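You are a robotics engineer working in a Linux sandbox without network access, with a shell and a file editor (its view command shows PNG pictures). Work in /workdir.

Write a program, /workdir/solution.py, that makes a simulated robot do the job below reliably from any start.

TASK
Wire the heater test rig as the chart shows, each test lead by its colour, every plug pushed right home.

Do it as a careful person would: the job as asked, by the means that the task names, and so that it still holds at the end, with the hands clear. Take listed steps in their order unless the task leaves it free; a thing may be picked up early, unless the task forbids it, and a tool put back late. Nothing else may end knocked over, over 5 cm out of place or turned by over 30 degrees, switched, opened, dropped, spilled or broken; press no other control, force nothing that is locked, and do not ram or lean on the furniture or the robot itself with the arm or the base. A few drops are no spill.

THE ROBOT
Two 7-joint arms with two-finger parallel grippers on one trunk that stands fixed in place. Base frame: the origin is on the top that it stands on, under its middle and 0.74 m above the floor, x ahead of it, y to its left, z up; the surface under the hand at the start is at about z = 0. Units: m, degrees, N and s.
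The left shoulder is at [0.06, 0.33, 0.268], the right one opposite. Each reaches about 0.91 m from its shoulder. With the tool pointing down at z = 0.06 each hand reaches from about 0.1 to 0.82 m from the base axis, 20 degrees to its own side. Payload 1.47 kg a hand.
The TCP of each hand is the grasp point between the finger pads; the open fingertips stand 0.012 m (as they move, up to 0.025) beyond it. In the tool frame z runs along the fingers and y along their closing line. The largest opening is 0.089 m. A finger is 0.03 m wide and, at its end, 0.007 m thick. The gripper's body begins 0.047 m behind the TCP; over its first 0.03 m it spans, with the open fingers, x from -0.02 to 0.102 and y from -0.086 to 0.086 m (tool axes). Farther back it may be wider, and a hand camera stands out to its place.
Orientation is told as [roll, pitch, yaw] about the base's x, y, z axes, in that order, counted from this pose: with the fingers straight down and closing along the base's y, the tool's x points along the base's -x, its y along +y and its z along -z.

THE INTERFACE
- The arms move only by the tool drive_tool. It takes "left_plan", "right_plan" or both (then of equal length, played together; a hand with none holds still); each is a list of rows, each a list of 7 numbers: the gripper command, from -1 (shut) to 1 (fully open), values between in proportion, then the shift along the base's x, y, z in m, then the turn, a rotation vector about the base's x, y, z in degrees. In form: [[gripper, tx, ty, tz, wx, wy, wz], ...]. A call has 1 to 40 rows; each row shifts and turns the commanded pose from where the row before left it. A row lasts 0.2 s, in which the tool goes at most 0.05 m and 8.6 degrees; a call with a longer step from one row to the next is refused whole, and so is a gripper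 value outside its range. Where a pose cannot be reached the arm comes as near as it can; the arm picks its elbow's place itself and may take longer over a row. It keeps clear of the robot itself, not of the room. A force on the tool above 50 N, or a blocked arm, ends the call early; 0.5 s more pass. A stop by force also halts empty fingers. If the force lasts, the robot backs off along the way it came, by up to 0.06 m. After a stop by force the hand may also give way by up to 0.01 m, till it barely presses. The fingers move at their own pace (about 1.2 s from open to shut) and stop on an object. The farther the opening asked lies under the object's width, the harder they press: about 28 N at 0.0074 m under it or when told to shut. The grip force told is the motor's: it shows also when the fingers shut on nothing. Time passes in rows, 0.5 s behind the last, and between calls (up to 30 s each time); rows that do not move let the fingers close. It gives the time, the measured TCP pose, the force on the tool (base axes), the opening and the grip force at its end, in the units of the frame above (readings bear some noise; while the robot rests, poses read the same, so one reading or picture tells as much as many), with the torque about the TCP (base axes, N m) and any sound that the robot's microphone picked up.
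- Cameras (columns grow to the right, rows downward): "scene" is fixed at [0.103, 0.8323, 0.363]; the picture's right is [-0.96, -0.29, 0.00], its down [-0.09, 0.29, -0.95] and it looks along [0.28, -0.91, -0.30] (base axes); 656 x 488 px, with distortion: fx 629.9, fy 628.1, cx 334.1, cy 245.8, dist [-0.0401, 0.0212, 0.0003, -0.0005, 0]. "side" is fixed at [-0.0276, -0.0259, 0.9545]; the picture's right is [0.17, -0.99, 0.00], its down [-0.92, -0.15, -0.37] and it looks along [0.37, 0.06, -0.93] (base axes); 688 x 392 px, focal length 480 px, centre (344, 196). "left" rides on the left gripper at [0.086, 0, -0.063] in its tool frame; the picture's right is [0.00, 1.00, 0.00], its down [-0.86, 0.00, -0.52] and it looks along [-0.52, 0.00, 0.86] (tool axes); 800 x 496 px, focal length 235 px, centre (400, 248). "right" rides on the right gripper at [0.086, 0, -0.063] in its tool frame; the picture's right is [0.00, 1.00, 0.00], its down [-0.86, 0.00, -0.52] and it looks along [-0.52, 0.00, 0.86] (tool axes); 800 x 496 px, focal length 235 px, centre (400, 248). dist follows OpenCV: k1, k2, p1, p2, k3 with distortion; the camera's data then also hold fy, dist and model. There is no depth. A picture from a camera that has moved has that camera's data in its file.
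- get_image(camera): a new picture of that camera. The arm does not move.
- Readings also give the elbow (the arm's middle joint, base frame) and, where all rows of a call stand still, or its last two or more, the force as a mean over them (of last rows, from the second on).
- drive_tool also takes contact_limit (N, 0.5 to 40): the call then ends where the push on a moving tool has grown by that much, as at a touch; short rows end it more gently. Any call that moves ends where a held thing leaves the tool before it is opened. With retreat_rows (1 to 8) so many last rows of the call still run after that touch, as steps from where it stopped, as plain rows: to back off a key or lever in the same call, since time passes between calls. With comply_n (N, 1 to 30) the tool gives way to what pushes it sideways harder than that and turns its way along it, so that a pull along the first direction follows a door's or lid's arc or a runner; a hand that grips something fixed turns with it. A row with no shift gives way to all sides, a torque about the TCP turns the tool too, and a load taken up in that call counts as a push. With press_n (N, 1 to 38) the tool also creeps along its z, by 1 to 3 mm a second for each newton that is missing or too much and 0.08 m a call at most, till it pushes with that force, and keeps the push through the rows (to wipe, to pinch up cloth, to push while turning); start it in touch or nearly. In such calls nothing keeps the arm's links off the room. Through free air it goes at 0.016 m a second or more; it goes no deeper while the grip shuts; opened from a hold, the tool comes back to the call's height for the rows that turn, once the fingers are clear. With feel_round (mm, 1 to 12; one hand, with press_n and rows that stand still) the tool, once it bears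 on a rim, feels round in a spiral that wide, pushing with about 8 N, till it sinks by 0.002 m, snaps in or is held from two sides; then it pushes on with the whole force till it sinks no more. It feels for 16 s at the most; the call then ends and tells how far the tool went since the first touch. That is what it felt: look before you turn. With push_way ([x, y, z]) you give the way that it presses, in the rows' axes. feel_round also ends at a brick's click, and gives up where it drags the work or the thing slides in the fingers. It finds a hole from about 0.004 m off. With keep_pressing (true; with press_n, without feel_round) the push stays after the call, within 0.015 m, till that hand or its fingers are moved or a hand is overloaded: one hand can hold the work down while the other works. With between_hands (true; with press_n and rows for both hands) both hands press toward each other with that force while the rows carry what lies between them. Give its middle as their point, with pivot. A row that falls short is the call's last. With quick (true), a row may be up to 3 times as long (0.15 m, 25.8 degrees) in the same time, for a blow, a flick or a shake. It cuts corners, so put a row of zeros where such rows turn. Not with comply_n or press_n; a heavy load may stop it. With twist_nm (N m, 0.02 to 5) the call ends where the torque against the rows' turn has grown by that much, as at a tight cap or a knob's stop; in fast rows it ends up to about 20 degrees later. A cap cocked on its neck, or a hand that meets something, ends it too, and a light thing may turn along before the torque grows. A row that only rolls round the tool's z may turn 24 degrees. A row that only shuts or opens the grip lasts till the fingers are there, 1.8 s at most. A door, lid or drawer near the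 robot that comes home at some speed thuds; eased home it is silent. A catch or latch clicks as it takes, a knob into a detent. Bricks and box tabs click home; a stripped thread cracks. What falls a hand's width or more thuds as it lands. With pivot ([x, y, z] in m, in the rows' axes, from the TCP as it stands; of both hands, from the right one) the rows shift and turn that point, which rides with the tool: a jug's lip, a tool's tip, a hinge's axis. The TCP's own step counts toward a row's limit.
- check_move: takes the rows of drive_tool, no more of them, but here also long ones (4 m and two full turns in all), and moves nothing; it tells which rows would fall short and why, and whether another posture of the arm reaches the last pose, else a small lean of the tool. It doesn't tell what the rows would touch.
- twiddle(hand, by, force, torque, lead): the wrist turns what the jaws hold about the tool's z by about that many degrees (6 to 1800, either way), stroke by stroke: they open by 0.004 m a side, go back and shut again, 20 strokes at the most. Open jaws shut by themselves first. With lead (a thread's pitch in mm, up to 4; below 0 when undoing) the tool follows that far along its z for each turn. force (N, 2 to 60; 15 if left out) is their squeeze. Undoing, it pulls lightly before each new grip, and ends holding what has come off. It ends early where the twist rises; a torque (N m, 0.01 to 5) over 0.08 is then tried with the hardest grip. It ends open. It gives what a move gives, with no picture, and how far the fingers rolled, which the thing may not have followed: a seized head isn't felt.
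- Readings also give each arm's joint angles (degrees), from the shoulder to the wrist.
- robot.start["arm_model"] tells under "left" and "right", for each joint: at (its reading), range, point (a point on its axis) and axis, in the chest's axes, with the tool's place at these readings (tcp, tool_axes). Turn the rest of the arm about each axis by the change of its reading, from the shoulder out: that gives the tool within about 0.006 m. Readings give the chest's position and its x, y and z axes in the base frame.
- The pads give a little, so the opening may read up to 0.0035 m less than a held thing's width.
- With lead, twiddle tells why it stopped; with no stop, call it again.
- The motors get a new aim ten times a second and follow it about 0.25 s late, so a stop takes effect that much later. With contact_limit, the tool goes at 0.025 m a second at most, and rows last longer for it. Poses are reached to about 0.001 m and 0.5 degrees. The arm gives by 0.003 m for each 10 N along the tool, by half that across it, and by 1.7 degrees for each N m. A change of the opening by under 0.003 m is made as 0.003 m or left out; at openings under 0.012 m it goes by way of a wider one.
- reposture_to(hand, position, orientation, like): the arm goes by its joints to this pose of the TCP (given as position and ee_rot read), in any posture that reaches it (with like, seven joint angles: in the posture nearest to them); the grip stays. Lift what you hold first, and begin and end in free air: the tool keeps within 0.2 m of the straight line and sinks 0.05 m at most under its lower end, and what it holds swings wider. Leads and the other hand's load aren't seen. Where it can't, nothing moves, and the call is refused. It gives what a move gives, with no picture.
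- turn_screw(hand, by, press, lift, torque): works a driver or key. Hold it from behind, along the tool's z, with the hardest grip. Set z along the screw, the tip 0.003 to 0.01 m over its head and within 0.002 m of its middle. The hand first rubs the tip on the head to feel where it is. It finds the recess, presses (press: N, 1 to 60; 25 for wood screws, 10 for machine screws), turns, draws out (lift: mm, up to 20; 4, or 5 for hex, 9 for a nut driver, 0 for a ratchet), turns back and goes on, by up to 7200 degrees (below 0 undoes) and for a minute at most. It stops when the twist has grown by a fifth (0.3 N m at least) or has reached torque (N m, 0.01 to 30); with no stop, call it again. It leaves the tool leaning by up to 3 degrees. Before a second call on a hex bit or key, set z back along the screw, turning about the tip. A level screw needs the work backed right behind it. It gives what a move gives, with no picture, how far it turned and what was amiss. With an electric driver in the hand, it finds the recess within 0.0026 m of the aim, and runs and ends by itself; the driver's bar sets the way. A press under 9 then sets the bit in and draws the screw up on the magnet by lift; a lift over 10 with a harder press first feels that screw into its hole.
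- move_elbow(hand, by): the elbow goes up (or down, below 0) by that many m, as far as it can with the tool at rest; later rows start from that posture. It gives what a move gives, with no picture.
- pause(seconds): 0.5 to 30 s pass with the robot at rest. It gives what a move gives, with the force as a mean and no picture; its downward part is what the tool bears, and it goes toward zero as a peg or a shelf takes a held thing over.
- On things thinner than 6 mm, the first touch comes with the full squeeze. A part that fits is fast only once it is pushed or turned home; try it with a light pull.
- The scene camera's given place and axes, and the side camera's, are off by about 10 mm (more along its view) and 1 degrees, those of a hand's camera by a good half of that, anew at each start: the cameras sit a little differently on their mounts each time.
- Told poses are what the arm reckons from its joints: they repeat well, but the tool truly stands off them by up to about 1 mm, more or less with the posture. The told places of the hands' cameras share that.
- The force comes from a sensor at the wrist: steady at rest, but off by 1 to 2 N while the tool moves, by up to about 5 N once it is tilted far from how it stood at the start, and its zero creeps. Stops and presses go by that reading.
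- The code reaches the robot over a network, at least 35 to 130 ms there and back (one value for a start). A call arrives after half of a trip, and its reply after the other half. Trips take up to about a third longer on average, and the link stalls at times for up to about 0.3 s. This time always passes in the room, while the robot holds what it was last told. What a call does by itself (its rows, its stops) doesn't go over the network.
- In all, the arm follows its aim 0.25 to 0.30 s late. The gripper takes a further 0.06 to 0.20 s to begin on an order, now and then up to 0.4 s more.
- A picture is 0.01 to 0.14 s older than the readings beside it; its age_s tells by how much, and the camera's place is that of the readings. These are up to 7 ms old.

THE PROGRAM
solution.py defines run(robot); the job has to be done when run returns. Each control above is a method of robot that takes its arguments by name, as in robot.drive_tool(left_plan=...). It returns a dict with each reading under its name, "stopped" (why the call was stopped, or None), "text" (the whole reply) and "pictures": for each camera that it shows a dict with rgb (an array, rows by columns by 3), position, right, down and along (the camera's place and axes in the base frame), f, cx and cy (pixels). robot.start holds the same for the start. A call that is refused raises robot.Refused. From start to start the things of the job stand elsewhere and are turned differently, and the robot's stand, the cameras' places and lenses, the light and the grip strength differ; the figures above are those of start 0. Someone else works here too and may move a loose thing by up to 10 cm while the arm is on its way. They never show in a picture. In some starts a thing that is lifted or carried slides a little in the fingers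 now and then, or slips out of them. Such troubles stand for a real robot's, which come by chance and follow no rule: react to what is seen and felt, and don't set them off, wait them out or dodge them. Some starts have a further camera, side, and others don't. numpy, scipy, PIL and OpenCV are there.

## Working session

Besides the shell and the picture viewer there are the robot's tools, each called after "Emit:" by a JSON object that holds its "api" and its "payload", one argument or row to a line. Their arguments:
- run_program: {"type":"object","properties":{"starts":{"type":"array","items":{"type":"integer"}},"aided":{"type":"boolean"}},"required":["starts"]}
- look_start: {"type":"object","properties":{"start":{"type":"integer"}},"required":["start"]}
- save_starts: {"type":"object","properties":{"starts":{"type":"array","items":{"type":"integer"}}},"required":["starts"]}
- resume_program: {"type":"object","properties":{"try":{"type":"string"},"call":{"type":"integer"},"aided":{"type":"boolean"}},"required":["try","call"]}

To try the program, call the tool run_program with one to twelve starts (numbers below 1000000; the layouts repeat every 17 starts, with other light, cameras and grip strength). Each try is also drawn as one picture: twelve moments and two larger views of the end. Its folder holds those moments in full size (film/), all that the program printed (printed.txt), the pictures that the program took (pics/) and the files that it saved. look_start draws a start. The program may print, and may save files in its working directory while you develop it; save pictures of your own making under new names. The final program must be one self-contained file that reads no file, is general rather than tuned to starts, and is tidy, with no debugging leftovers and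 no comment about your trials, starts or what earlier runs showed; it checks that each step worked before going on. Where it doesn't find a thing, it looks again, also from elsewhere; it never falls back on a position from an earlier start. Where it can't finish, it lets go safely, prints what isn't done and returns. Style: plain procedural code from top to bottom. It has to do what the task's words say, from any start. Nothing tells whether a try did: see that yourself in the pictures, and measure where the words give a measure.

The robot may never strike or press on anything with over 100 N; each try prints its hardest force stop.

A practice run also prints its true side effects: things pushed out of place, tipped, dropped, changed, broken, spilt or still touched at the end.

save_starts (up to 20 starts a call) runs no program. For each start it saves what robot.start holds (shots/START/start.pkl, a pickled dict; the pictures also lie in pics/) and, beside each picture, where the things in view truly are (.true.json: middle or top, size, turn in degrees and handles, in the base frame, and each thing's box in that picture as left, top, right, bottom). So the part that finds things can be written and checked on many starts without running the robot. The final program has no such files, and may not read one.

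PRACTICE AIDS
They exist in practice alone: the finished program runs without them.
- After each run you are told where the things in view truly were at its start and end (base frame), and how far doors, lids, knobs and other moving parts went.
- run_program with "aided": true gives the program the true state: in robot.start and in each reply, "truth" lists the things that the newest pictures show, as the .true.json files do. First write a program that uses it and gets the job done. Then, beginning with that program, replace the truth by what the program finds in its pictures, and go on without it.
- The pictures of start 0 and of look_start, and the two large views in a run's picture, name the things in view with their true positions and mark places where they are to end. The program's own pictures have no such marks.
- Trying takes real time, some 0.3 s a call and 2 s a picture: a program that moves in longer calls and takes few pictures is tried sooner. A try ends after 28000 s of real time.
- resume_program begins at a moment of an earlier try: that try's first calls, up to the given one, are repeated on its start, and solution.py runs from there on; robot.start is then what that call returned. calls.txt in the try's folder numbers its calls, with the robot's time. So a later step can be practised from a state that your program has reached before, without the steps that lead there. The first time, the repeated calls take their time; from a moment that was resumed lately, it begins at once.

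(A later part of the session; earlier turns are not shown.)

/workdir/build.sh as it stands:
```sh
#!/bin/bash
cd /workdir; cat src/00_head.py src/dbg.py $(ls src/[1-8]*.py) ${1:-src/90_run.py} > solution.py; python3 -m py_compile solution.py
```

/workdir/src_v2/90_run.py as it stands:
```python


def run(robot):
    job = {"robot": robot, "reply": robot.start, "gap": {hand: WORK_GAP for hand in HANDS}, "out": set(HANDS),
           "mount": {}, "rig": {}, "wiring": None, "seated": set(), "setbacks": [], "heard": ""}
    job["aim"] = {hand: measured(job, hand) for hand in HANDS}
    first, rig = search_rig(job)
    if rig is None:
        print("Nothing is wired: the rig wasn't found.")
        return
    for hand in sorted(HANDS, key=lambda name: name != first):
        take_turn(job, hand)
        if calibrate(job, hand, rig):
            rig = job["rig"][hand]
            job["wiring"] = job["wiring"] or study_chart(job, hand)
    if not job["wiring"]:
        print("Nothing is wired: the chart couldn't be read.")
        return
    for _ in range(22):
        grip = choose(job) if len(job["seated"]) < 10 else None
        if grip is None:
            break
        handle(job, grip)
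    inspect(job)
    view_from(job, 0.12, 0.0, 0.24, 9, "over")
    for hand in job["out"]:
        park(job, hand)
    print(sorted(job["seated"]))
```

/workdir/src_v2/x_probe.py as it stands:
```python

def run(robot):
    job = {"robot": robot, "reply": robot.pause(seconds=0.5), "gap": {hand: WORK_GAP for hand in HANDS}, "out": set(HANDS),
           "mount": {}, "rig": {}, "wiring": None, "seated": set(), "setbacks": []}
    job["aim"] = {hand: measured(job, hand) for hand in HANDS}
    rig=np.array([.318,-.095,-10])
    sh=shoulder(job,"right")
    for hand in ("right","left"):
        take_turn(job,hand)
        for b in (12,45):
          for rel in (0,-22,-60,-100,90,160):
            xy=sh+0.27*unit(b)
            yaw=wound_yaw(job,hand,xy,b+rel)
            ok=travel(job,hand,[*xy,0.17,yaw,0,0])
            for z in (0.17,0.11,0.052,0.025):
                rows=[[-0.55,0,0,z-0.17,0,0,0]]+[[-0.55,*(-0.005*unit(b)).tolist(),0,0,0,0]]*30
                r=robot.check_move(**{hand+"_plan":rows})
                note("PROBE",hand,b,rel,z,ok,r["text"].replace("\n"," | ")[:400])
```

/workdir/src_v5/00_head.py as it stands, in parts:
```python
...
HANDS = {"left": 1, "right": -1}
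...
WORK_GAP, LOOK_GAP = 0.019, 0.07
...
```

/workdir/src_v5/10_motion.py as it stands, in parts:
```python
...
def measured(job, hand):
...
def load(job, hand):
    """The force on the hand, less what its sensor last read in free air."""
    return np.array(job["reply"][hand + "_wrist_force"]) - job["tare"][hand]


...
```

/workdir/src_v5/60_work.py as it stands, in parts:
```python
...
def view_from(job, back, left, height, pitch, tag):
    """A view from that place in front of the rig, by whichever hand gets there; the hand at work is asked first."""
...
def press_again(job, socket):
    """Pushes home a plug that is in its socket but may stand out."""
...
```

```bash
cd /workdir && cat src/60_work.py
```

```text
# ---------------------------------------------------------------- handling the plugs

def view_from(job, back, left, height, pitch, tag):
    """A view from that place in front of the rig, by whichever hand gets there; the hand at work is asked first."""
    for hand in sorted(job["rig"], key=lambda name: name not in job["out"]):
        pose = facing(job, hand, job["rig"][hand], back, left, height, 0.0, pitch)
        if within_reach(job, hand, pose):
            take_turn(job, hand)
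            if travel(job, hand, pose):
                return hand, look(job, hand, tag)
    return None, None


def choose(job):
    """Looks over the bench, from as many places as it takes, and picks the next grip."""
    begun = [colour for colour in COLOURS if len(empty_sockets(job, colour)) == 1]
    grips = []
    for back, left, pitch in ((0.12, 0.0, 9), (0.12, -0.17, 9), (0.12, 0.17, 9), (0.16, 0.0, 24)):
        hand, view = view_from(job, back, left, 0.24, pitch, "over")
        grip = next_grip(job, hand, view) if view else None
        if grip:
            grips.append(grip)
            if grip["score"] > 0.8 and (grip["colour"] in begun or not begun):
                break
    return min(grips, key=lambda grip: grip["rank"], default=None)


def close_in(job, grip):
    """Brings the hand over the chosen spot and works the grip out anew from a close picture."""
    hand, colour = grip["hand"], grip["colour"]
    take_turn(job, hand)
    for go in (travel, approach, approach):
        hover = above(job, hand, [*grip["spot"][:2], 0.0, grip["pose"][3], 0.0, 0.0], HOVER_Z)
        if not go(job, hand, hover):
            job["setbacks"].append((hand, grip["spot"]))
            return None
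        view = look(job, hand, "close_" + colour)
        plan = plan_view(view, job["rig"][hand], [*(grip["spot"][:2] + grip["place"][:2]) / 2, hover[3]], 0.3, 0.26, 0.0006)
        near = [place for place, _ in loose_plugs(job, hand, view, plan, colour) if np.linalg.norm(place[:2] - grip["place"][:2]) < 0.035]
        if not near:
            job["setbacks"].append((colour, grip["place"]))
            return None
        better = best_grip(job, plan, dict(grip, place=near[0]))
        if better is None:
            job["setbacks"].append((hand, grip["spot"]))
            return None
        grip = better
        tell("close", grip)
        if np.linalg.norm(grip["spot"][:2] - hover[:2]) < (0.02 if grip["direct"] else 0.06) and abs(grip["pose"][3] - hover[3]) < 30.0:
            break
    return grip


def lower(job, hand, pose):
    """Lowers the nearly shut fingers to a pose, gently at the end. Gives how far they stopped from it."""
    set_fingers(job, hand, WORK_GAP)
    job["tare"][hand] = np.array(job["reply"][hand + "_wrist_force"])
    way = [above(job, hand, drawn_back(pose, height - pose[2]), height) for height in (HOVER_Z, CARRY_Z)]
    if move(job, hand, way + [drawn_back(pose, 0.07 - pose[2])], step=0.02):
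        move(job, hand, [drawn_back(pose, back) for back in np.linspace(0.01, 0.0, 6)], step=0.005, contact_limit=5.0)
    return np.linalg.norm(measured(job, hand)[:3] - pose[:3])


def take(job, grip):
    """Shuts the fingers on the plug or cord, and notes how deep it sits in them. Tells whether they hold it alone."""
    hand, on_plug = grip["hand"], grip["along"] > PLUG_BACK
    if lower(job, hand, drawn_back(grip["pose"], 0.0 if on_plug else -0.001)) > 0.008 or np.linalg.norm(load(job, hand)) > 7.0:
        return False
    gap = set_fingers(job, hand, 0.0)
    if on_plug and gap > 0.0133:
        # A cord beside the plug is caught too: take the plug from just above it.
        set_fingers(job, hand, WORK_GAP)
        move(job, hand, [drawn_back(job["aim"][hand], 0.0035)])
        gap = set_fingers(job, hand, 0.0)
    short = (grip["pose"][:3] - measured(job, hand)[:3]) @ axes_of(grip["pose"])[:, 2]
    grip["beyond"] = min(grip["beyond"] + short, TIP_REACH - 0.001)
    grip["direct"] = grip["direct"] and gap > 0.0105 and (short < 0.002 or setbacks(job, "laid", grip["spot"]) > 0.5)
    note("took", gap, round(short, 4))
    return 0.0015 < gap < (0.0133 if grip["along"] > -0.05 else 0.0055)


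def let_go(job, hand):
    set_fingers(job, hand, WORK_GAP)
    move(job, hand, [drawn_back(job["aim"][hand], max(CARRY_Z + 0.015 - job["aim"][hand][2], 0.0))], step=0.02)


def holds(job, hand):
    return job["reply"][hand + "_finger_gap"] > 0.0015


def bring(job, hand, poses):
    """Takes what the hand holds through the poses, unless its cord catches. Tells whether it got there with the same hold."""
    held = job["reply"][hand + "_finger_gap"]
    return glide(job, hand, poses, step=0.02, contact_limit=7.0) and job["reply"][hand + "_finger_gap"] > 0.8 * held


def carry(job, hand, goal):
    """Lifts what the hand holds and takes it over a pose."""
    lifted, goal = drawn_back(job["aim"][hand], max(CARRY_Z - job["aim"][hand][2], 0.0)), at_height(goal, CARRY_Z)
    parts = np.linspace(0.0, 1.0, 2 + int(np.linalg.norm((goal - lifted)[:2]) / 0.07))[1:-1]
    return bring(job, hand, [lifted] + [kept_off(job, hand, lifted + (goal - lifted) * part, 0.012) for part in parts] + [goal])


def lay_out(job, grip):
    """Lifts the whole lead clear by the held plug, and lays it out on top of the others, on the way to its socket."""
    hand, laying = grip["hand"], grip["layings"][grip["hand"]]
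    lifted, top = drawn_back(job["aim"][hand], CARRY_Z - job["aim"][hand][2]), laying["way"][0]
    rig = job["rig"][hand]
    note("fly", laying["socket"], "%.2f" % laying["cost"], np.round([*into_frame(rig, laying["far_end"]), wrap(laying["far_end"][2] - rig[2])], 3))
    highs = [kept_off(job, hand, at_height(lifted + (top - lifted) * part, top[2]), 0.04) for part in np.arange(0.0, 1.0, 0.1)]
    if not bring(job, hand, [lifted, next((pose for pose in highs if free_aloft(job, hand, pose)), top), top]):
        return False
    grip["socket"], grip["far_end"], job["uppermost"] = laying["socket"], laying["far_end"][:2], grip["colour"]
    return bring(job, hand, laying["way"][1:])


def lay_down(job, grip):
    """Sets what the hand still holds down at a better place, or else where it lay."""
    hand = grip["hand"]
    pose = resting_pose(job, grip) if holds(job, hand) else None
    note("lay down", None if pose is None else np.round([*into_frame(job["rig"][hand], pose), wrap(pose[3] - job["rig"][hand][2])], 3))
    if pose is not None:
        job["setbacks"].append(("laid", pose))
    if (pose is None or not carry(job, hand, pose)) and holds(job, hand):
        carry(job, hand, grip["pose"])
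    if holds(job, hand):
        move(job, hand, [at_height(job["aim"][hand], TIP_REACH + 0.004)], step=0.005, contact_limit=4.0)


def socket_pose(job, hand, socket, yaw, out, beyond):
    """The pose, at about that yaw, that holds a plug in line with a socket, the TCP so far out from the rig's face."""
    rig = job["rig"][hand]
    return np.array([*from_frame(rig, -out, SOCKET_Y[socket], SOCKET_Z + beyond), yaw + wrap(rig[2] - yaw), 0.0, 0.0])


def press_home(job, hand, most, pitch=0.0):
    """Pushes the held plug on in short steps, with the hand kept at that pitch and free of side loads,
    till it has snapped in and bears, or the push reaches so many newtons. Tells whether it snapped in."""
    way, start, onward = np.r_[unit(job["rig"][hand][2]), 0.0], measured(job, hand), 0.0
    for _ in range(24):
        force, now = load(job, hand), measured(job, hand)
        push, gone = -force @ way, (now - start)[:3] @ way
        if push > (12.0 if "snap" in job["heard"] else most) or gone > 0.015:
            break
        side_load = force + push * way
        onward = 0.0 if onward and np.linalg.norm(side_load) > 2.5 else 0.003
        goal = job["aim"][hand] + np.r_[onward * way + side_load / 3500.0, 0.0, pitch - now[4], 0.0]
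        # A pin that binds comes free when it is wiggled a little.
        wiggle = [goal + [-0.0008 * c * way[1], 0.0008 * c * way[0], 0.0016 * s, 0.0, 0.0, 0.0]
                  for c, s in unit(np.arange(0.0, 360.0, 45.0)).T if push > 14.0]
        stopped = drive(job, hand, rows_through(job["aim"][hand], [goal, *wiggle, goal], 0.0, 0.04, 7.5))["stopped"]
        job["aim"][hand] = measured(job, hand) if stopped else goal
        if stopped:
            break
    note("press", round(push), round(gone, 4), "snap" in job["heard"])
    move(job, hand, [np.r_[start[:3] + (gone + 0.0025 - push / 10000.0) * way, start[3], pitch, 0.0]], step=0.005)
    return "snap" in job["heard"]


def hold_in_socket(job, hand, socket, along):
    """Takes a new hold on the plug that sticks in a socket. Tells whether the fingers found it."""
    set_fingers(job, hand, WORK_GAP)
    pose = socket_pose(job, hand, socket, job["aim"][hand][3], PIN_TIP - along - 0.011, TIP_REACH - 0.007)
    move(job, hand, [pose], step=0.005)
    return set_fingers(job, hand, 0.0) > 0.005


def push_from_behind(job, hand, socket):
    """Pushes a plug home by the shoulder behind its body, where the fingers can't slide. Tells whether it snapped in."""
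    return hold_in_socket(job, hand, socket, TAIL_HOLD) and press_home(job, hand, 38.0)


def pull_back(job, hand, distance):
    return move(job, hand, [job["aim"][hand] - distance * np.r_[unit(job["rig"][hand][2]), np.zeros(4)]], step=0.003, contact_limit=30.0)


def pin_depth(job, grip):
    held = drawn_back(measured(job, grip["hand"]), -grip["beyond"])
    return into_frame(job["rig"][grip["hand"]], held)[0] + PIN_TIP - grip["along"]


def feel_for_hole(job, hand):
    drive(job, hand, [[-1.0] + [0.0] * 6] * 4, press_n=10.0, feel_round=5.0, push_way=[*unit(job["rig"][hand][2]).tolist(), 0.0])
    job["aim"][hand] = measured(job, hand)


def start_pin(job, grip):
    """Carries the held plug to its socket and feels its pin into the hole. Tells whether it got to the socket."""
    hand, length = grip["hand"], PIN_TIP - grip["along"]
    yaw = socket_yaw(job, hand, job["aim"][hand][3], grip["socket"])
    far, near, level, inside = (socket_pose(job, hand, grip["socket"], yaw, length - depth, grip["beyond"] + rise)
                                for depth, rise in ((-0.013, 0.0), (-0.010, 0.012), (-0.006, 0.0), (0.010, 0.0)))
    far, near, level = (kept_off(job, hand, pose, -0.003) for pose in (far, near, level))
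    if not (carry(job, hand, far) and move(job, hand, [near, level], step=0.005, contact_limit=8.0)):
        return False
    move(job, hand, [inside], step=0.002, contact_limit=5.0)
    if pin_depth(job, grip) < 0.007:
        note("feel", round(pin_depth(job, grip), 4))
        feel_for_hole(job, hand)
        note("off", np.round([pin_depth(job, grip), into_frame(job["rig"][hand], job["aim"][hand])[1] - SOCKET_Y[grip["socket"]], job["aim"][hand][2] - level[2]], 4))
    droop = job["aim"][hand][2] - level[2]
    if 0.002 < pin_depth(job, grip) < 0.0105 and abs(droop) > 0.0015:
        # The plug sits askew in the fingers: the hand tips about the pin till the plug is level.
        tilt = float(np.clip(-droop / length, -0.12, 0.12))
        grip["pitch"] = np.degrees(tilt)
        shift = tilt * np.r_[grip["beyond"] * unit(yaw), length]
        move(job, hand, [np.r_[job["aim"][hand][:3] + shift, level[3], grip["pitch"], 0.0]], step=0.001)
        feel_for_hole(job, hand)
        note("tipped", round(grip["pitch"]), round(pin_depth(job, grip), 4))
    return True


def plug_in(job, grip):
    """Puts the held plug into its socket and pushes it home; else draws it out again. Tells whether it stays in."""
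    hand, socket = grip["hand"], grip["socket"]
    job["heard"] = ""
    if not start_pin(job, grip):
        return False
    if pin_depth(job, grip) < 0.006:
        pull_back(job, hand, max(pin_depth(job, grip), 0.0) + 0.008)
        return False
    for distance in (0.007, 0.03):
        if press_home(job, hand, 22.0, grip.pop("pitch", 0.0)) or push_from_behind(job, hand, socket):
            job["home"].add(socket)
            return True
        if not hold_in_socket(job, hand, socket, BODY_HOLD):
            return False
        came_out = pull_back(job, hand, distance) and job["reply"][hand + "_finger_gap"] > 0.0105
        note("pulled", came_out)
    return not came_out


def handle(job, grip):
    """One go at a plug: plugs it in if it can be held for that, else lays it down better."""
    tell("plan", grip)
    grip = close_in(job, grip)
    if grip is None:
        return
    if not take(job, grip):
        job["setbacks"].append(("grip", grip["spot"]))
    elif grip["direct"] and (not grip["layings"] or lay_out(job, grip)) and plug_in(job, grip):
        job["seated"].add(grip["socket"])
        note("SEATED")
    else:
        job["setbacks"].append(("grip", grip["spot"]))
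        lay_down(job, grip)
    let_go(job, grip["hand"])


def seated_fit(job, hand, view, socket):
    """How much a plug of the right colour shows in that socket, and how far it stands out from being home."""
    rig = job["rig"][hand]
    place, colour = seat(rig, socket), job["wiring"][socket]
    fit, score = settle(plan_view(view, rig, place, 0.16, 0.12, 0.0006, SOCKET_Z), colour, place, 0.005, 2.0, 9)
    return score, -into_frame(place, fit)[0]


def inspect(job):
    """Looks at every socket, and corrects what is noted of the plugs that are in and of those that are home."""
    for sockets in ((0, 1, 2), (3, 4, 5, 6), (7, 8, 9)):
        hand, view = view_from(job, 0.01, SOCKET_Y[list(sockets)].mean(), 0.14, 0, "check")
        for socket in sockets if view else ():
            score, proud = seated_fit(job, hand, view, socket)
            note("check", "%.0f/%.1f" % (score * 100, proud * 1000))
            if score > 0.7:
                job["seated"].add(socket)
            elif score < 0.35:
                job["seated"].discard(socket)
            if score < 0.35 or proud > 0.002:
                job["home"].discard(socket)


def press_again(job, socket):
    """Pushes home a plug that is in its socket but may stand out."""
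    for hand in sorted(job["rig"], key=lambda name: name not in job["out"]):
        rig = job["rig"][hand]
        yaw = wound_yaw(job, hand, seat(rig, socket), rig[2])
        if not can_plug_in(job, hand, yaw, socket):
            continue
        take_turn(job, hand)
        pose = socket_pose(job, hand, socket, yaw, PIN_TIP - TAIL_HOLD - 0.011, TIP_REACH - 0.007)
        job["heard"] = ""
        if travel(job, hand, kept_off(job, hand, at_height(pose, HOVER_Z), 0.0)):
            if lower(job, hand, pose) < 0.003 and push_from_behind(job, hand, socket):
                job["home"].add(socket)
            note("again", socket)
            let_go(job, hand)
            return
```

```bash
cd /workdir && ls; cat lg.sh; cat src/x_probe.py; d=$(ls -d */018_start76 2>/dev/null); echo $d; ls $d | head -20; tail -5 $d/calls.txt; for s in $(ls -d */018_*); do echo -n "$s "; grep check $s/log.txt | awk '{printf "%s ", $2}'; echo; done
```

```text
__pycache__
ba0.py
bad.sh
build.sh
devlib.py
ds.py
edit.py
lg.sh
mont.py
ov.py
pics
runs
shots
solution.py
src
src_v1
src_v2
src_v3
src_v4
src_v5
start0
t_cal.py
t_chk.py
t_col.py
t_dbg.py
t_el.py
t_g.py
t_lay.py
t_ord.py
t_out.py
t_plan.py
t_plug.py
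t_post.py
t_pre.py
t_rel.py
t_rig.py
t_rig2.py
tr.sh
v
vl.py
vz.py
#!/bin/bash
# one line per go
grep -v -E "^calib|^chart|^plugs|^   push" runs/$1/log.txt | grep -v -E "^shot p[0-9]+_(close|pre|post|seated|calib|chart|search|held|down|check)" | python3 -c "
import sys,re
out=''
for l in sys.stdin:
    if re.match(r'   [0-9]',l):
        if 'passed its limit' in l or 'blocked' in l or 'above 50' in l or 'left the' in l or 'no longer' in l: out+=' !!'+l.split()[0]+l[l.index('):')+1:].strip()[:28]
        continue
    l=l.strip()
    if l.startswith('shot'): out+='\n'+l[6:9]; continue
    if l.startswith('plan'): w=l.split(); l='%s%s %s%s c%.1f'%(w[1][:3],w[2],w[3][0].upper(),w[4][0],float(w[6]))
    elif l.startswith('close'): w=l.split(); l='>%s%d r%s m%.1f'%(w[4][0],round(float(w[8])*1e3),w[10],float(w[12]))
    elif l.startswith('check'): l=l[6:]
    elif l.startswith('refused'): l='REF'
    else: l=re.sub(r'-?\d+\.\d*(e[-+]\d+)?',lambda m:'%.3g'%(float(m.group())*(1e3 if abs(float(m.group()))<0.5 else 1)),l); l=re.sub(r' +',' ',l).replace('True','T').replace('False','F').replace('press','P').replace('took','t').replace('lay down','lay').replace('SEATED','OK')
    out+=' '+l[:70]
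out=re.sub(r'feel \S+ off \[[^]]*\] P (\d+) \S+ T OK',r'f\1 OK',out); out=re.sub(r'P (\d+) \S+ T OK',r'p\1 OK',out); out=re.sub(r'(fly \d \S+) \[[^]]*\]',r'\1',out)
print(out.replace(' r0',' ').replace(' m0.0','').replace('>d-8 ','').replace('  ',' '))"


def run(robot):
    import re
    job = {"robot": robot, "reply": robot.pause(seconds=0.5), "gap": {hand: WORK_GAP for hand in HANDS}, "out": set(HANDS),
           "mount": {}, "rig": {}, "wiring": None, "seated": set(), "setbacks": [], "heard": ""}
    job["aim"] = {hand: measured(job, hand) for hand in HANDS}
    shown=0
    for hand in ("left",):
        take_turn(job,hand)
        for xy0,way in (((0.28,0.0),(-1,0)),((0.28,-0.06),(-1,0)),((0.28,-0.12),(-1,0)),((0.28,0.08),(-1,0)),((0.16,-0.05),(0,-1)),((0.28,-0.05),(0,-1))):
          for rel in (-60,0,90,180,240):
            yaw=wound_yaw(job,hand,xy0,rel)
            out=[]
            ok=travel(job,hand,[0.28,xy0[1],0.17,yaw,0,0])
            for z in (0.025,0.12,0.17,0.3,0.42):
                rows=[[-0.55,0,0,z-0.17,0,0,0],[-0.55,xy0[0]-0.28,0,0,0,0,0]]+[[-0.55,0.01*way[0],0.01*way[1],0,0,0,0]]*28
                r=robot.check_move(**{hand+"_plan":rows})
                if shown<2: note({k:v for k,v in r.items()}); shown+=1
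                m=re.search(r'row (\d+)',r["text"]) if 'short' in r["text"] else None
                k=int(m.group(1))-3 if m else 28
                out.append(round(100*(xy0[0]-0.01*k if way[0] else xy0[1]-0.01*k)))
            note("PROBE",xy0,way,rel,ok,out)
    note(robot.check_move(left_plan=[[0,0,0,0.01,0,0,0]]))
runs/018_start76
calls.txt
film
film.png
log.txt
p000_search.pkl
p001_calib.pkl
p002_calib.pkl
p003_calib.pkl
p004_calib.pkl
p005_calib.pkl
p006_chart.pkl
p007_calib.pkl
p008_calib.pkl
p009_calib.pkl
p010_calib.pkl
p011_calib.pkl
p012_over.pkl
p013_close_white.pkl
p014_over.pkl
p015_close_white.pkl
515 1025.4 s drive_tool
516 1026.5 s pause
517 1026.5 s get_image
518 1029.9 s reposture_to
519 1031.0 s drive_tool
runs/018_start100 p038_check.pkl 94/-0.7 97/-1.1 96/0.0 p039_check.pkl 93/-0.0 95/-2.0 96/-0.7 92/-2.9 p040_check.pkl 96/-1.2 94/-1.0 96/-3.4 
runs/018_start117 p040_check.pkl 94/0.0 97/-0.6 96/0.1 p041_check.pkl 91/-0.0 95/-0.6 96/-1.1 94/-2.2 p042_check.pkl 95/-1.2 93/-1.8 97/-1.9 
runs/018_start69 p036_check.pkl 94/0.3 93/-0.6 96/0.9 p037_check.pkl 92/-0.0 94/-1.3 95/-0.8 94/-1.8 p038_check.pkl 95/-0.6 94/0.4 97/-1.0 
runs/018_start71 p034_check.pkl 93/-1.0 96/-1.1 96/-0.7 p035_check.pkl 92/-0.0 95/-1.2 97/-0.6 93/-1.7 p036_check.pkl 95/-0.3 96/0.1 96/-3.0 
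runs/018_start72 p040_check.pkl 92/-0.4 95/-1.2 96/1.8 p041_check.pkl 91/-0.4 95/-1.3 96/-0.4 93/-2.9 p042_check.pkl 95/-1.1 95/-0.4 96/-2.1 
runs/018_start74 p038_check.pkl 93/-0.0 96/-0.7 94/-0.3 p039_check.pkl 91/-0.6 94/-1.1 95/-1.2 93/-2.6 p040_check.pkl 94/-0.7 94/-1.2 97/-2.2 
runs/018_start75 p036_check.pkl 94/-1.2 97/-1.8 96/-1.5 p037_check.pkl 94/0.4 96/-1.3 97/-0.3 92/-2.4 p038_check.pkl 95/0.2 96/-0.2 96/-2.8 
runs/018_start76 p038_check.pkl 95/0.9 95/-0.7 95/0.0 p039_check.pkl 92/0.0 93/-0.6 95/-0.7 93/-1.9 p040_check.pkl 95/-1.1 92/-1.2 97/-3.6 
runs/018_start77 p038_check.pkl 93/-0.6 95/-1.2 96/-0.3 p039_check.pkl 93/0.0 95/-1.1 96/-0.4 92/-2.5 p040_check.pkl 95/-0.9 96/-0.4 95/-4.1 
runs/018_start78 p040_check.pkl 93/-0.6 96/-1.8 95/0.4 p041_check.pkl 91/-0.4 95/-2.3 96/-0.5 91/-3.1 p042_check.pkl 96/-1.3 94/0.1 96/-3.0 
runs/018_start82 p038_check.pkl 93/-0.8 91/-1.4 96/-0.1 p039_check.pkl 92/-0.4 96/-1.2 97/-0.4 94/-2.8 p040_check.pkl 92/-0.0 94/-0.2 98/-2.3 
runs/018_start84 p034_check.pkl 94/0.2 96/-0.0 95/0.6 p035_check.pkl 91/-0.0 92/-1.2 96/0.2 92/-1.3 p036_check.pkl 95/-0.9 94/-0.6 95/-2.6 
```

```bash
cd /workdir && python3 - <<'E'
import pickle,glob,json
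m,r={}, {}
for f in sorted(glob.glob('runs/018_start76/p*.pkl')):
    d=pickle.load(open(f,'rb'))
    if d['mount'] is not None: m[d['hand']]=d['mount'].tolist(); r[d['hand']]=d['rig'].tolist()
open('src/x_home.py','w').write(f'''

def run(robot):
    job = {{"robot": robot, "reply": robot.pause(seconds=0.5), "gap": {{hand: WORK_GAP for hand in HANDS}}, "tare": dict.fromkeys(HANDS, 0.0), "out": set(HANDS), "heard": "",
           "mount": {{k: np.array(v) for k, v in {m}.items()}}, "rig": {{k: np.array(v) for k, v in {r}.items()}}, "wiring": None, "seated": set(range(10)), "home": set(), "uppermost": None, "setbacks": []}}
    job["aim"] = {{hand: measured(job, hand) for hand in HANDS}}
    def dump(tag):
        view_from(job, 0.12, 0.0, 0.24, 9, "over")
        import json
        json.dump(job["truth"], open(tag + ".json", "w"))
    dump("before")
    for k in range(10):
        press_again(job, k)
    dump("after")
''')
E
./build.sh src/x_home.py; ls shots | head -3; python3 -c "
import json,glob
t=json.load(open(sorted(glob.glob('/workdir/shots/0/pics/*side.true.json')+glob.glob('/workdir/shots/0/*side.true.json'))[0]))
t=t if isinstance(t,list) else t.get('things',t)
for x in t[:30]: print(str(x)[:230])"
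```

```text
0
1
10
{'name': 'white test lead', 'centre': [0.363, 0.032, 0.003], 'corners': [[0.334, -0.127, 0.006], [0.334, -0.127, 0.006], [0.391, 0.192, 0.006], [0.391, 0.192, 0.006]], 'top_z': 0.006, 'box': [279, 171, 420, 218]}
{'name': 'white banana plug', 'centre': [0.395, 0.219, 0.006], 'size': [0.012, 0.012, 0.054], 'yaw': 13.0, 'tilt': 90, 'foot_top_z': [0.0, 0.012], 'box': [255, 164, 280, 173]}
{'name': 'white banana plug', 'centre': [0.329, -0.154, 0.006], 'size': [0.012, 0.012, 0.054], 'yaw': 112.0, 'tilt': 90, 'foot_top_z': [0.0, 0.012], 'box': [420, 216, 446, 226]}
{'name': 'brown test lead', 'centre': [0.318, 0.034, 0.003], 'corners': [[0.34, 0.194, 0.006], [0.298, -0.127, 0.006], [0.298, -0.127, 0.006], [0.34, 0.194, 0.006]], 'top_z': 0.006, 'box': [273, 191, 418, 234]}
{'name': 'brown banana plug', 'centre': [0.344, 0.221, 0.006], 'size': [0.012, 0.012, 0.054], 'yaw': 145.0, 'tilt': 90, 'foot_top_z': [0.0, 0.012], 'box': [249, 185, 273, 194]}
{'name': 'brown banana plug', 'centre': [0.295, -0.154, 0.006], 'size': [0.012, 0.012, 0.054], 'yaw': 10.0, 'tilt': 90, 'foot_top_z': [0.0, 0.012], 'box': [418, 232, 445, 241]}
{'name': 'blue test lead', 'centre': [0.328, -0.048, 0.003], 'corners': [[0.349, 0.112, 0.006], [0.306, -0.209, 0.006], [0.306, -0.209, 0.006], [0.349, 0.112, 0.006]], 'top_z': 0.006, 'box': [311, 194, 458, 236]}
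{'name': 'blue banana plug', 'centre': [0.353, 0.139, 0.006], 'size': [0.012, 0.012, 0.054], 'yaw': 41.0, 'tilt': 90, 'foot_top_z': [0.0, 0.012], 'box': [287, 187, 312, 196]}
{'name': 'blue banana plug', 'centre': [0.302, -0.236, 0.006], 'size': [0.012, 0.012, 0.054], 'yaw': 131.0, 'tilt': 90, 'foot_top_z': [0.0, 0.012], 'box': [458, 234, 485, 243]}
{'name': 'yellow test lead', 'centre': [0.287, 0.14, 0.003], 'corners': [[0.258, -0.02, 0.006], [0.258, -0.02, 0.006], [0.318, 0.299, 0.006], [0.318, 0.299, 0.006]], 'top_z': 0.006, 'box': [223, 194, 365, 244]}
{'name': 'yellow banana plug', 'centre': [0.323, 0.325, 0.006], 'size': [0.012, 0.012, 0.054], 'yaw': 147.0, 'tilt': 90, 'foot_top_z': [0.0, 0.012], 'box': [200, 186, 224, 196]}
{'name': 'yellow banana plug', 'centre': [0.253, -0.046, 0.006], 'size': [0.012, 0.012, 0.054], 'yaw': 15.0, 'tilt': 90, 'foot_top_z': [0.0, 0.012], 'box': [364, 242, 390, 253]}
{'name': 'red test lead', 'centre': [0.178, 0.103, 0.003], 'corners': [[0.145, -0.055, 0.006], [0.145, -0.055, 0.006], [0.209, 0.262, 0.006], [0.209, 0.262, 0.006]], 'top_z': 0.006, 'box': [227, 245, 374, 302]}
{'name': 'red banana plug', 'centre': [0.215, 0.289, 0.006], 'size': [0.012, 0.012, 0.054], 'yaw': 12.0, 'tilt': 90, 'foot_top_z': [0.0, 0.012], 'box': [203, 236, 228, 247]}
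{'name': 'red banana plug', 'centre': [0.139, -0.082, 0.006], 'size': [0.012, 0.012, 0.054], 'yaw': 137.0, 'tilt': 90, 'foot_top_z': [0.0, 0.012], 'box': [374, 300, 401, 312]}
{'name': 'wiring chart', 'centre': [0.608, -0.022, 0.133], 'size': [0.42, 0.193, 0.265], 'yaw': -96.0, 'tilt': 0, 'foot_top_z': [0.0, 0.265], 'box': [290, 0, 486, 155]}
```

Emit:
{"api": "resume_program", "payload": {
  "try": "018_start76",
  "call": 519,
  "aided": true
}}

```text
start 76: the program crashed; ended at 1041 s after 7 calls; force stops 0; side effects: none; picture: runs/019_start76/film.png
truly, at the start (base frame, m): white test lead middle [0.269, -0.18, 0.003]; white banana plug middle [0.298, 0.007, 0.006], turned 126.0 degrees; white banana plug middle [0.232, -0.365, 0.006], turned 171.0 degrees; brown test lead middle [0.231, -0.138, 0.003]; brown banana plug middle [0.263, 0.048, 0.006], turned -6.0 degrees; brown banana plug middle [0.202, -0.325, 0.006], turned 30.0 degrees; blue test lead middle [0.191, -0.156, 0.003]; blue banana plug middle [0.23, 0.029, 0.006], turned 36.0 degrees; blue banana plug middle [0.151, -0.341, 0.006], turned 127.0 degrees; yellow test lead middle [0.169, 0.038, 0.003]; yellow banana plug middle [0.183, 0.227, 0.006], turned 153.0 degrees; yellow banana plug middle [0.156, -0.15, 0.006], turned 21.0 degrees; red test lead middle [0.257, -0.04, 0.003]; red banana plug middle [0.271, 0.147, 0.006], turned 1.0 degrees; red banana plug middle [0.259, -0.227, 0.01], turned 174.0 degrees; wiring chart middle [0.523, -0.131, 0.133], turned -100.0 degrees
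truly, at the end (base frame, m): white test lead middle [0.223, -0.08, 0.016]; white banana plug middle [0.288, -0.202, 0.032], turned 78.0 degrees; white banana plug middle [0.327, 0.016, 0.032], turned 80.0 degrees; brown test lead middle [0.224, 0.015, 0.016]; brown banana plug middle [0.31, -0.072, 0.032], turned 45.0 degrees; brown banana plug middle [0.335, 0.064, 0.032], turned 173.0 degrees; blue test lead middle [0.231, 0.053, 0.016]; blue banana plug middle [0.341, 0.105, 0.032], turned 59.0 degrees; blue banana plug middle [0.318, -0.025, 0.032], turned 162.0 degrees; yellow test lead middle [0.184, -0.209, 0.017]; yellow banana plug middle [0.272, -0.291, 0.032], turned 80.0 degrees; yellow banana plug middle [0.295, -0.161, 0.032], turned 79.0 degrees; red test lead middle [0.195, -0.162, 0.015]; red banana plug middle [0.279, -0.249, 0.032], turned 71.0 degrees; red banana plug middle [0.303, -0.113, 0.032], turned 147.0 degrees; wiring chart middle [0.523, -0.131, 0.133], turned -100.0 degrees
Traceback (most recent call last):
  File "solution.py", line 1336, in run
    press_again(job, k)
    ~~~~~~~~~~~^^^^^^^^
  File "solution.py", line 1313, in press_again
    if not can_plug_in(job, hand, yaw, socket):
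           ~~~~~~~~~~~^^^^^^^^^^^^^^^^^^^^^^^^
  File "solution.py", line 844, in can_plug_in
    return can_hold_at(job, hand, before, socket_yaw(job, hand, yaw, socket), -0.007)
                                          ~~~~~~~~~~^^^^^^^^^^^^^^^^^^^^^^^^
  File "solution.py", line 838, in socket_yaw
    lean = -60.0 * loop_side(job, socket)
                   ~~~~~~~~~^^^^^^^^^^^^^
  File "solution.py", line 833, in loop_side
    return 1 if socket == min(sockets_of(job, job["wiring"][socket])) else -1
                                              ~~~~~~~~~~~~~^^^^^^^^
TypeError: 'NoneType' object is not subscriptable
```

```bash
cd /workdir && sed -i 's/"wiring": None/"wiring": "blue brown white blue brown red yellow white red yellow".split()/' src/x_home.py && ./build.sh src/x_home.py
```

```text
(no output)
```

Emit:
{"api": "resume_program", "payload": {
  "try": "018_start76",
  "call": 519,
  "aided": true
}}

```text
start 76: the program ran to its end; ended at 1566 s after 295 calls; force stops 0; side effects: none; picture: runs/020_start76/film.png
truly, at the start (base frame, m): white test lead middle [0.269, -0.18, 0.003]; white banana plug middle [0.298, 0.007, 0.006], turned 126.0 degrees; white banana plug middle [0.232, -0.365, 0.006], turned 171.0 degrees; brown test lead middle [0.231, -0.138, 0.003]; brown banana plug middle [0.263, 0.048, 0.006], turned -6.0 degrees; brown banana plug middle [0.202, -0.325, 0.006], turned 30.0 degrees; blue test lead middle [0.191, -0.156, 0.003]; blue banana plug middle [0.23, 0.029, 0.006], turned 36.0 degrees; blue banana plug middle [0.151, -0.341, 0.006], turned 127.0 degrees; yellow test lead middle [0.169, 0.038, 0.003]; yellow banana plug middle [0.183, 0.227, 0.006], turned 153.0 degrees; yellow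 banana plug middle [0.156, -0.15, 0.006], turned 21.0 degrees; red test lead middle [0.257, -0.04, 0.003]; red banana plug middle [0.271, 0.147, 0.006], turned 1.0 degrees; red banana plug middle [0.259, -0.227, 0.01], turned 174.0 degrees; wiring chart middle [0.523, -0.131, 0.133], turned -100.0 degrees
truly, at the end (base frame, m): white test lead middle [0.223, -0.081, 0.016]; white banana plug middle [0.288, -0.202, 0.032], turned 80.0 degrees; white banana plug middle [0.327, 0.016, 0.032], turned 81.0 degrees; brown test lead middle [0.224, 0.014, 0.017]; brown banana plug middle [0.311, -0.072, 0.032], turned 60.0 degrees; brown banana plug middle [0.335, 0.064, 0.032], turned 108.0 degrees; blue test lead middle [0.232, 0.052, 0.016]; blue banana plug middle [0.342, 0.105, 0.032], turned -91.0 degrees; blue banana plug middle [0.319, -0.025, 0.032], turned 164.0 degrees; yellow test lead middle [0.185, -0.207, 0.017]; yellow banana plug middle [0.272, -0.291, 0.032], turned 80.0 degrees; yellow banana plug middle [0.295, -0.161, 0.032], turned 80.0 degrees; red test lead middle [0.195, -0.162, 0.015]; red banana plug middle [0.279, -0.249, 0.032], turned -62.0 degrees; red banana plug middle [0.303, -0.113, 0.032], turned 105.0 degrees; wiring chart middle [0.523, -0.131, 0.133], turned -100.0 degrees
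```

```bash
cd /workdir && grep -E "^press|^again" runs/020_start76/log.txt | tr '\n' ';'; echo; python3 - <<'E'
import json
for n in ('before','after'):
    t=json.load(open(f'runs/020_start76/{n}.json'))
    print([ (x['name'][:3],x['centre'],x.get('tilt')) for x in t if 'banana' in x['name']])
print([x for x in t if 'banana' not in x['name'] and 'lead' not in x['name']])
E
awk '/^again 1/{f=1} f{print} /^again 2/{exit}' runs/020_start76/log.txt | cut -c1-130 | tail -22
```

```text
press 41 0.0048 False;again 0;press 41 0.0054 False;again 1;press 43 0.0046 False;again 2;press 40 0.0046 False;again 3;press 43 0.0054 False;again 4;press 40 0.0052 False;again 5;press 41 0.0052 False;again 6;press 38 0.0048 False;again 7;press 41 0.0054 False;again 8;press 36 0.005 False;again 9;
[('whi', [0.288, -0.202, 0.032], 90), ('whi', [0.327, 0.016, 0.032], 90), ('bro', [0.31, -0.072, 0.032], 90), ('bro', [0.335, 0.064, 0.032], 90), ('blu', [0.341, 0.105, 0.032], 90), ('blu', [0.318, -0.025, 0.032], 90), ('yel', [0.272, -0.291, 0.032], 90), ('yel', [0.295, -0.161, 0.032], 89), ('red', [0.279, -0.249, 0.032], 90), ('red', [0.303, -0.113, 0.032], 90)]
[('whi', [0.288, -0.202, 0.032], 90), ('whi', [0.327, 0.016, 0.032], 90), ('bro', [0.311, -0.072, 0.032], 90), ('bro', [0.335, 0.064, 0.032], 90), ('blu', [0.342, 0.105, 0.032], 90), ('blu', [0.319, -0.025, 0.032], 90), ('yel', [0.272, -0.291, 0.032], 90), ('yel', [0.295, -0.161, 0.032], 90), ('red', [0.279, -0.249, 0.032], 90), ('red', [0.303, -0.113, 0.032], 90)]
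[{'name': 'wiring chart', 'centre': [0.523, -0.131, 0.133], 'size': [0.42, 0.193, 0.265], 'yaw': -100.0, 'tilt': 0, 'foot_top_z': [0.0, 0.265]}]
   1144.6 l 7 [0.2887, 0.0245, 0.0511] [-0.3, 0.0, -9.8] F [0.5, 0.1, -0.6] gap 0.0192 el [0.12, 0.29, 0.56] q [0, 5, 52, 147, -8,
   1145.5 l 1 [0.2888, 0.0245, 0.0513] [-0.3, 0.0, -9.8] F [0.5, 0.2, -0.4] gap 0.0192 el [0.12, 0.29, 0.56] q [0, 5, 52, 147, -8,
   1146.3 l 1 [0.2894, 0.023, 0.0512] [0.2, -0.2, -10.3] F [0.0, 0.3, -0.8] gap 0.0192 el [0.12, 0.29, 0.56] q [1, 6, 51, 147, -10
   1147.7 l 1 [0.2894, 0.0227, 0.0501] [0.2, -0.1, -10.3] F [0.5, 0.3, -0.7] gap 0.0067 el [0.12, 0.29, 0.56] q [1, 6, 51, 147, -1
   1148.8 l 2 [0.2895, 0.0226, 0.05] [0.5, 0.3, -10.1] F [-5.6, 2.4, 1.5] gap 0.0067 el [0.12, 0.29, 0.56] q [1, 6, 51, 146, -10, 
   1149.8 l 2 [0.2896, 0.0229, 0.0499] [0.6, 0.4, -10.4] F [-11.8, 2.5, 3.2] gap 0.0067 el [0.13, 0.29, 0.55] q [1, 7, 51, 146, -1
   1150.8 l 2 [0.2895, 0.0228, 0.0498] [0.7, 0.3, -10.2] F [-10.3, 2.9, 0.7] gap 0.0067 el [0.13, 0.29, 0.55] q [1, 7, 51, 146, -1
   1151.9 l 2 [0.2896, 0.0231, 0.0499] [0.4, 0.2, -10.6] F [-16.0, 3.9, 1.8] gap 0.0067 el [0.13, 0.29, 0.56] q [1, 6, 51, 146, -1
   1154.5 l 10 [0.2897, 0.0231, 0.0494] [0.8, 0.4, -10.8] F [-20.7, 3.6, 2.3] gap 0.0067 el [0.13, 0.29, 0.56] q [1, 7, 51, 146, -
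   1157.2 l 10 [0.2897, 0.0231, 0.0499] [0.8, -0.1, -10.9] F [-21.5, 3.6, 2.3] gap 0.0067 el [0.12, 0.29, 0.56] q [1, 6, 51, 146, 
   1159.8 l 10 [0.2899, 0.023, 0.0499] [1.0, 0.3, -11.0] F [-25.6, 5.1, 3.1] gap 0.0067 el [0.13, 0.29, 0.56] q [1, 7, 51, 146, -1
   1162.4 l 10 [0.2902, 0.0231, 0.0503] [0.9, 0.3, -11.1] F [-22.7, 3.1, -1.4] gap 0.0067 el [0.13, 0.29, 0.56] q [1, 7, 51, 146, 
   1165.1 l 10 [0.2923, 0.0227, 0.0498] [0.9, -0.3, -10.9] F [-24.6, 5.3, 0.4] gap 0.0073 el [0.13, 0.29, 0.56] q [1, 7, 51, 146, 
   1167.7 l 10 [0.2938, 0.0224, 0.0498] [0.8, 0.4, -10.7] F [-26.3, 4.1, 1.2] gap 0.0075 el [0.13, 0.29, 0.55] q [1, 8, 50, 145, -
   1170.3 l 10 [0.2939, 0.0224, 0.0497] [1.1, 0.4, -11.2] F [-33.2, 7.4, 3.2] gap 0.0075 el [0.13, 0.29, 0.55] q [1, 8, 50, 145, -
   1173.0 l 10 [0.2938, 0.0224, 0.0497] [1.2, 0.1, -11.2] F [-32.3, 6.1, 0.2] gap 0.0075 el [0.13, 0.29, 0.55] q [2, 8, 50, 145, -
   1175.6 l 10 [0.294, 0.0224, 0.0497] [1.3, 0.3, -11.3] F [-36.9, 6.8, 2.6] gap 0.0075 el [0.13, 0.29, 0.55] q [2, 8, 50, 145, -1
   1178.2 l 10 [0.2939, 0.0224, 0.0497] [1.1, 0.0, -11.2] F [-35.6, 5.5, -0.2] gap 0.0075 el [0.13, 0.29, 0.55] q [1, 7, 50, 145, 
   1180.9 l 10 [0.294, 0.0223, 0.0497] [1.3, 0.2, -11.3] F [-41.4, 8.8, 3.5] gap 0.0075 el [0.13, 0.29, 0.55] q [1, 8, 50, 145, -1
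press 43 0.0046 False
   1182.7 l 6 [0.2938, 0.0221, 0.0498] [0.3, 0.1, -10.2] F [3.1, 1.4, -0.6] gap 0.0075 el [0.13, 0.29, 0.55] q [1, 7, 50, 146, -11
again 2
```

```bash
cd /workdir && cat > t_home.py <<'E'
import sys,re,pickle,glob,numpy as np
for run in sys.argv[1:]:
    run,_,only=run.partition(':')
    rig={}
    for f in sorted(glob.glob(f'runs/{run}/p*_c[al]*.pkl')):
        d=pickle.load(open(f,'rb'))
        if d['rig'] is not None: rig[d['hand'][0]]=d['rig']
    L=open(f'runs/{run}/log.txt').read().split('\n')
    buf=[];name=''
    for l in L:
        if l.startswith('close'): w=l.split(); name=w[1]+w[2]; along=float(w[8]); buf=[]
        if l.startswith('fly'): name=name[:-1]+l.split()[1]
        m=re.match(r'   ([\d.]+) (\w) (\d+) (\[.*?\]) (\[.*?\]) F (\[.*?\]) gap (\S+)',l)
        if m and name:
            r=rig[m[2]];u=np.array([np.cos(np.radians(r[2])),np.sin(np.radians(r[2]))])
            p=np.array(eval(m[4]));F=np.array(eval(m[6]))
            d=((p[:2]-r[:2])@u+0.027-along)*1e3
            if d>-3 and p[2]<0.062: buf.append('%.1f/%d%s'%(d,-F[:2]@u,'*' if 'snap' in l else ''))
        if l.startswith('SEATED') and (not only or name[-1] in only): print(run[9:],name,' '.join(buf[-11:]))
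E
python3 t_home.py 018_start76 017_start59:9
```

```text
76 white7 5.9/-3 11.0/1 10.9/9 10.7/8 11.3/14 11.4/12 15.2/11* 15.5/17 15.3/4
76 white2 9.6/3 10.5/6 11.6/10 11.7/9 15.3/8* 15.7/12 15.7/4
76 red8 5.4/0 11.4/0 11.1/4 10.9/7 11.1/11 11.1/10 13.3/12 15.2/13* 15.0/1
76 red5 4.1/-1 10.0/0 9.5/5 9.6/10 9.5/9 9.8/14 10.0/13 12.9/12 14.3/16* 14.2/1
76 brown4 3.2/0 9.1/0 8.7/7 9.0/13 8.9/13 9.5/18 13.7/14* 13.7/2
76 brown1 4.8/0 11.5/0 10.5/5 10.4/11 10.8/14 10.9/12 11.5/17 15.4/16* 15.5/2
76 blue0 9.0/2 10.8/4 12.1/8 15.0/8 15.1/14 15.2/13* 15.1/5
76 blue3 5.1/0 11.3/0 10.9/8 10.7/13 11.3/16 15.0/15* 15.1/2
76 yellow9 9.5/7 9.7/11 9.6/10 10.0/14 10.0/12 10.5/17 10.8/15 11.1/19 11.3/18 15.0/17* 14.9/1
76 yellow6 8.6/4 9.7/3 11.5/0 11.6/5 11.7/8 11.8/8 12.0/10 12.0/15 12.2/15 15.7/13* 15.7/2Traceback (most recent call last):
  File "/workdir/t_home.py", line 8, in <module>
    L=open(f'runs/{run}/log.txt').read().split('\n')
      ~~~~^^^^^^^^^^^^^^^^^^^^^^^
FileNotFoundError: [Errno 2] No such file or directory: 'runs/017_start59/log.txt'
```

```bash
cd /workdir && ls runs | grep -E "^01[678]" | tr '\n' ' '; echo; python3 t_home.py $(ls runs | grep start59):9; python3 t_home.py $(ls runs | grep -E "^018") | awk '{print $1,$2,$(NF-3),$(NF-2),$(NF-1),$NF}' | awk '{printf "%-58s%s", $0, (NR%2?"":"\n")}' | head -40; grep -h -o "snap.*" runs/018_*/log.txt | sort | uniq -c | sort -rn | head -5; grep -h snap runs/018_start76/log.txt | head -1
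```

```text
016_start50 016_start54 016_start57 016_start58 016_start59 016_start66 017_start51 017_start52 017_start53 017_start55 017_start56 017_start60 017_start61 017_start62 017_start63 017_start64 017_start65 017_start83 018_start100 018_start117 018_start69 018_start71 018_start72 018_start74 018_start75 018_start76 018_start77 018_start78 018_start82 018_start84 
59 yellow9 14.5/10 14.5/9 14.5/12 14.6/17 14.6/16 15.4/19 15.4/18 15.7/21 16.7/24 16.7/0 16.7/-1
100 white7 14.9/8* 16.4/10 16.3/15 16.4/3                 100 white2 12.6/18 13.4/21 17.1/20* 17.2/3                
100 brown1 18.1/4* 16.7/11 16.4/18 16.5/2                 100 brown4 12.3/12 12.7/15 17.2/13* 17.2/2                
100 blue0 11.8/19 11.7/15 15.8/15* 16.0/1                 100 blue3 14.3/20 14.4/22 17.7/23* 17.7/3                 
100 yellow6 10.7/14 13.6/14 15.9/18* 15.9/2               100 yellow9 13.9/13 14.9/16 16.7/12* 17.0/9               
100 red5 11.6/16 11.9/24 11.9/-2 11.9/0                   100 red8 13.3/8 16.4/9* 16.4/13 16.4/5                    
117 white7 11.7/17 11.7/15 15.9/14* 15.9/3                117 white2 12.1/11 12.5/13 16.2/13* 16.3/2                
117 brown1 11.9/11 12.1/23 12.2/1 12.4/0                  117 brown4 11.9/16 12.2/19 16.8/17* 16.9/1                
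117 blue0 11.1/17 11.4/15 15.3/13* 15.4/2                 117 blue3 11.1/14 12.1/17 16.2/15* 16.3/2                 
117 yellow6 11.9/11 13.6/12 15.4/15* 15.4/-2              117 yellow9 14.5/4 14.7/8 16.0/12 16.0/2                  
117 red5 14.2/8 14.0/5 15.3/11 15.3/2                     117 red8 11.4/11 15.4/11* 15.4/14 15.4/5                  
69 blue3 10.4/11 10.9/14 15.4/12* 15.4/1                  69 blue0 10.1/9 10.5/14 14.3/13* 14.3/2                   
69 white7 11.1/13 15.1/10* 15.1/11 15.1/1                 69 white2 9.6/16 12.3/15 15.2/14* 15.3/0                  
69 brown4 11.3/17 12.6/13 14.9/15* 14.9/1                 69 brown1 11.1/14 12.5/16 14.3/17* 14.4/0                 
69 yellow6 11.0/18 10.6/17 14.6/13* 14.9/1                69 yellow9 10.9/11 13.7/10 15.6/14* 15.6/0                
69 red8 9.8/13 10.0/16 13.6/14* 13.8/2                    69 red5 10.9/12 14.4/10* 15.0/16 15.0/1                   
71 white7 11.5/14 15.0/11* 15.0/12 15.0/2                 71 white2 11.7/13 14.8/14 16.6/17* 16.6/1                 
71 red8 11.9/20 12.5/16 14.3/18* 14.5/0                   71 red5 11.3/17 11.5/15 16.0/14* 16.0/1                   
71 brown1 14.7/7 14.6/7 14.6/12 14.7/1                    71 brown4 13.9/8 15.7/9* 15.8/15 15.8/5                   
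71 blue0 11.9/13 14.1/16 16.1/19* 16.1/1                  71 blue3 16.1/9* 17.7/11 17.7/17 17.7/4                   
71 yellow9 14.5/9 15.9/11 17.5/15* 17.4/2                 71 yellow6 10.4/10 12.3/10 15.1/12* 15.0/7                
72 white7 13.3/18 13.4/16 15.7/18* 15.7/1                 72 white2 10.8/15 11.0/14 14.1/13* 14.3/4                 
72 brown4 12.8/14 14.9/16 16.2/19* 16.3/0                 72 brown1 11.3/20 11.4/19 15.2/18* 15.1/2                 
72 yellow9 9.8/15 10.1/14 13.2/14* 13.2/3                 72 yellow6 11.5/18 11.6/17 15.4/16* 15.4/3                
72 blue0 15.0/11* 15.0/9 15.1/16 15.2/3                   72 blue3 7.6/6 7.8/0 -2.1/14* -1.8/1                      
72 red8 13.7/19 13.5/18 16.6/18* 16.6/2                   72 red5 10.6/12 14.5/11* 15.1/14 15.1/2                   
74 white7 12.8/18 15.1/11 16.4/17* 16.4/2                 74 white2 11.6/16 11.8/14 15.4/12* 15.6/1                 
74 brown1 15.1/0* 14.7/6 14.6/13 14.8/2                   74 brown4 9.5/15 10.2/18 14.4/16* 14.6/2                  
74 blue0 13.9/7 15.5/10 15.4/15 15.4/2                    74 blue3 11.3/14 13.8/14 16.0/16* 15.9/2                  
74 yellow9 12.4/13 13.8/17 16.2/21* 16.2/0                74 yellow6 12.9/8* 14.2/10 14.3/15 14.4/6                 
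74 red8 13.6/8 15.5/9* 15.7/16 15.6/2                     74 red5 14.6/8 14.6/8 14.7/12 14.7/2                      
75 white7 10.5/19 10.5/19 14.3/18* 14.4/2                 75 white2 12.1/9 12.4/13 16.6/12* 16.7/2                  
75 brown1 14.5/9 14.9/9 14.9/13 14.7/1                    75 brown4 10.5/13 10.7/16 15.3/14* 15.4/4                 
75 blue0 12.7/8 15.3/8* 16.8/11 16.8/1                    75 blue3 12.2/12 12.5/16 15.7/16* 15.6/2                  
75 yellow9 0.1/21 0.2/20 5.3/16* 5.3/5                    75 yellow6 11.6/15 11.8/15 15.7/13* 15.7/1                
75 red8 10.6/13 10.8/18 13.9/11* 14.0/3                   75 red5 6.1/-4 13.3/4 13.2/10* 13.3/7                     
76 white7 11.4/12 15.2/11* 15.5/17 15.3/4                 76 white2 11.7/9 15.3/8* 15.7/12 15.7/4                   
76 red8 11.1/10 13.3/12 15.2/13* 15.0/1                   76 red5 10.0/13 12.9/12 14.3/16* 14.2/1                   
76 brown4 8.9/13 9.5/18 13.7/14* 13.7/2                   76 brown1 10.9/12 11.5/17 15.4/16* 15.5/2                 
76 blue0 15.0/8 15.1/14 15.2/13* 15.1/5                   76 blue3 10.7/13 11.3/16 15.0/15* 15.1/2                  
76 yellow9 11.1/19 11.3/18 15.0/17* 14.9/1                76 yellow6 12.0/15 12.2/15 15.7/13* 15.7/2                
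    107 snap 
      7 snap stopped in row 4 (right hand): it sank and bears again, or is held from two sides; the commanded pose is now t
      6 snap stopped in row 4 (left hand): it sank and bears again, or is held from two sides; the commanded pose is now th
   176.7 r 2 [0.2789, -0.2016, 0.0551] [2.7, 0.0, -8.9] F [-11.7, 1.6, 1.3] gap 0.012 el [-0.01, -0.35, 0.56] q [22, -23, 10, 173, 12, 29, -151]  snap 
```

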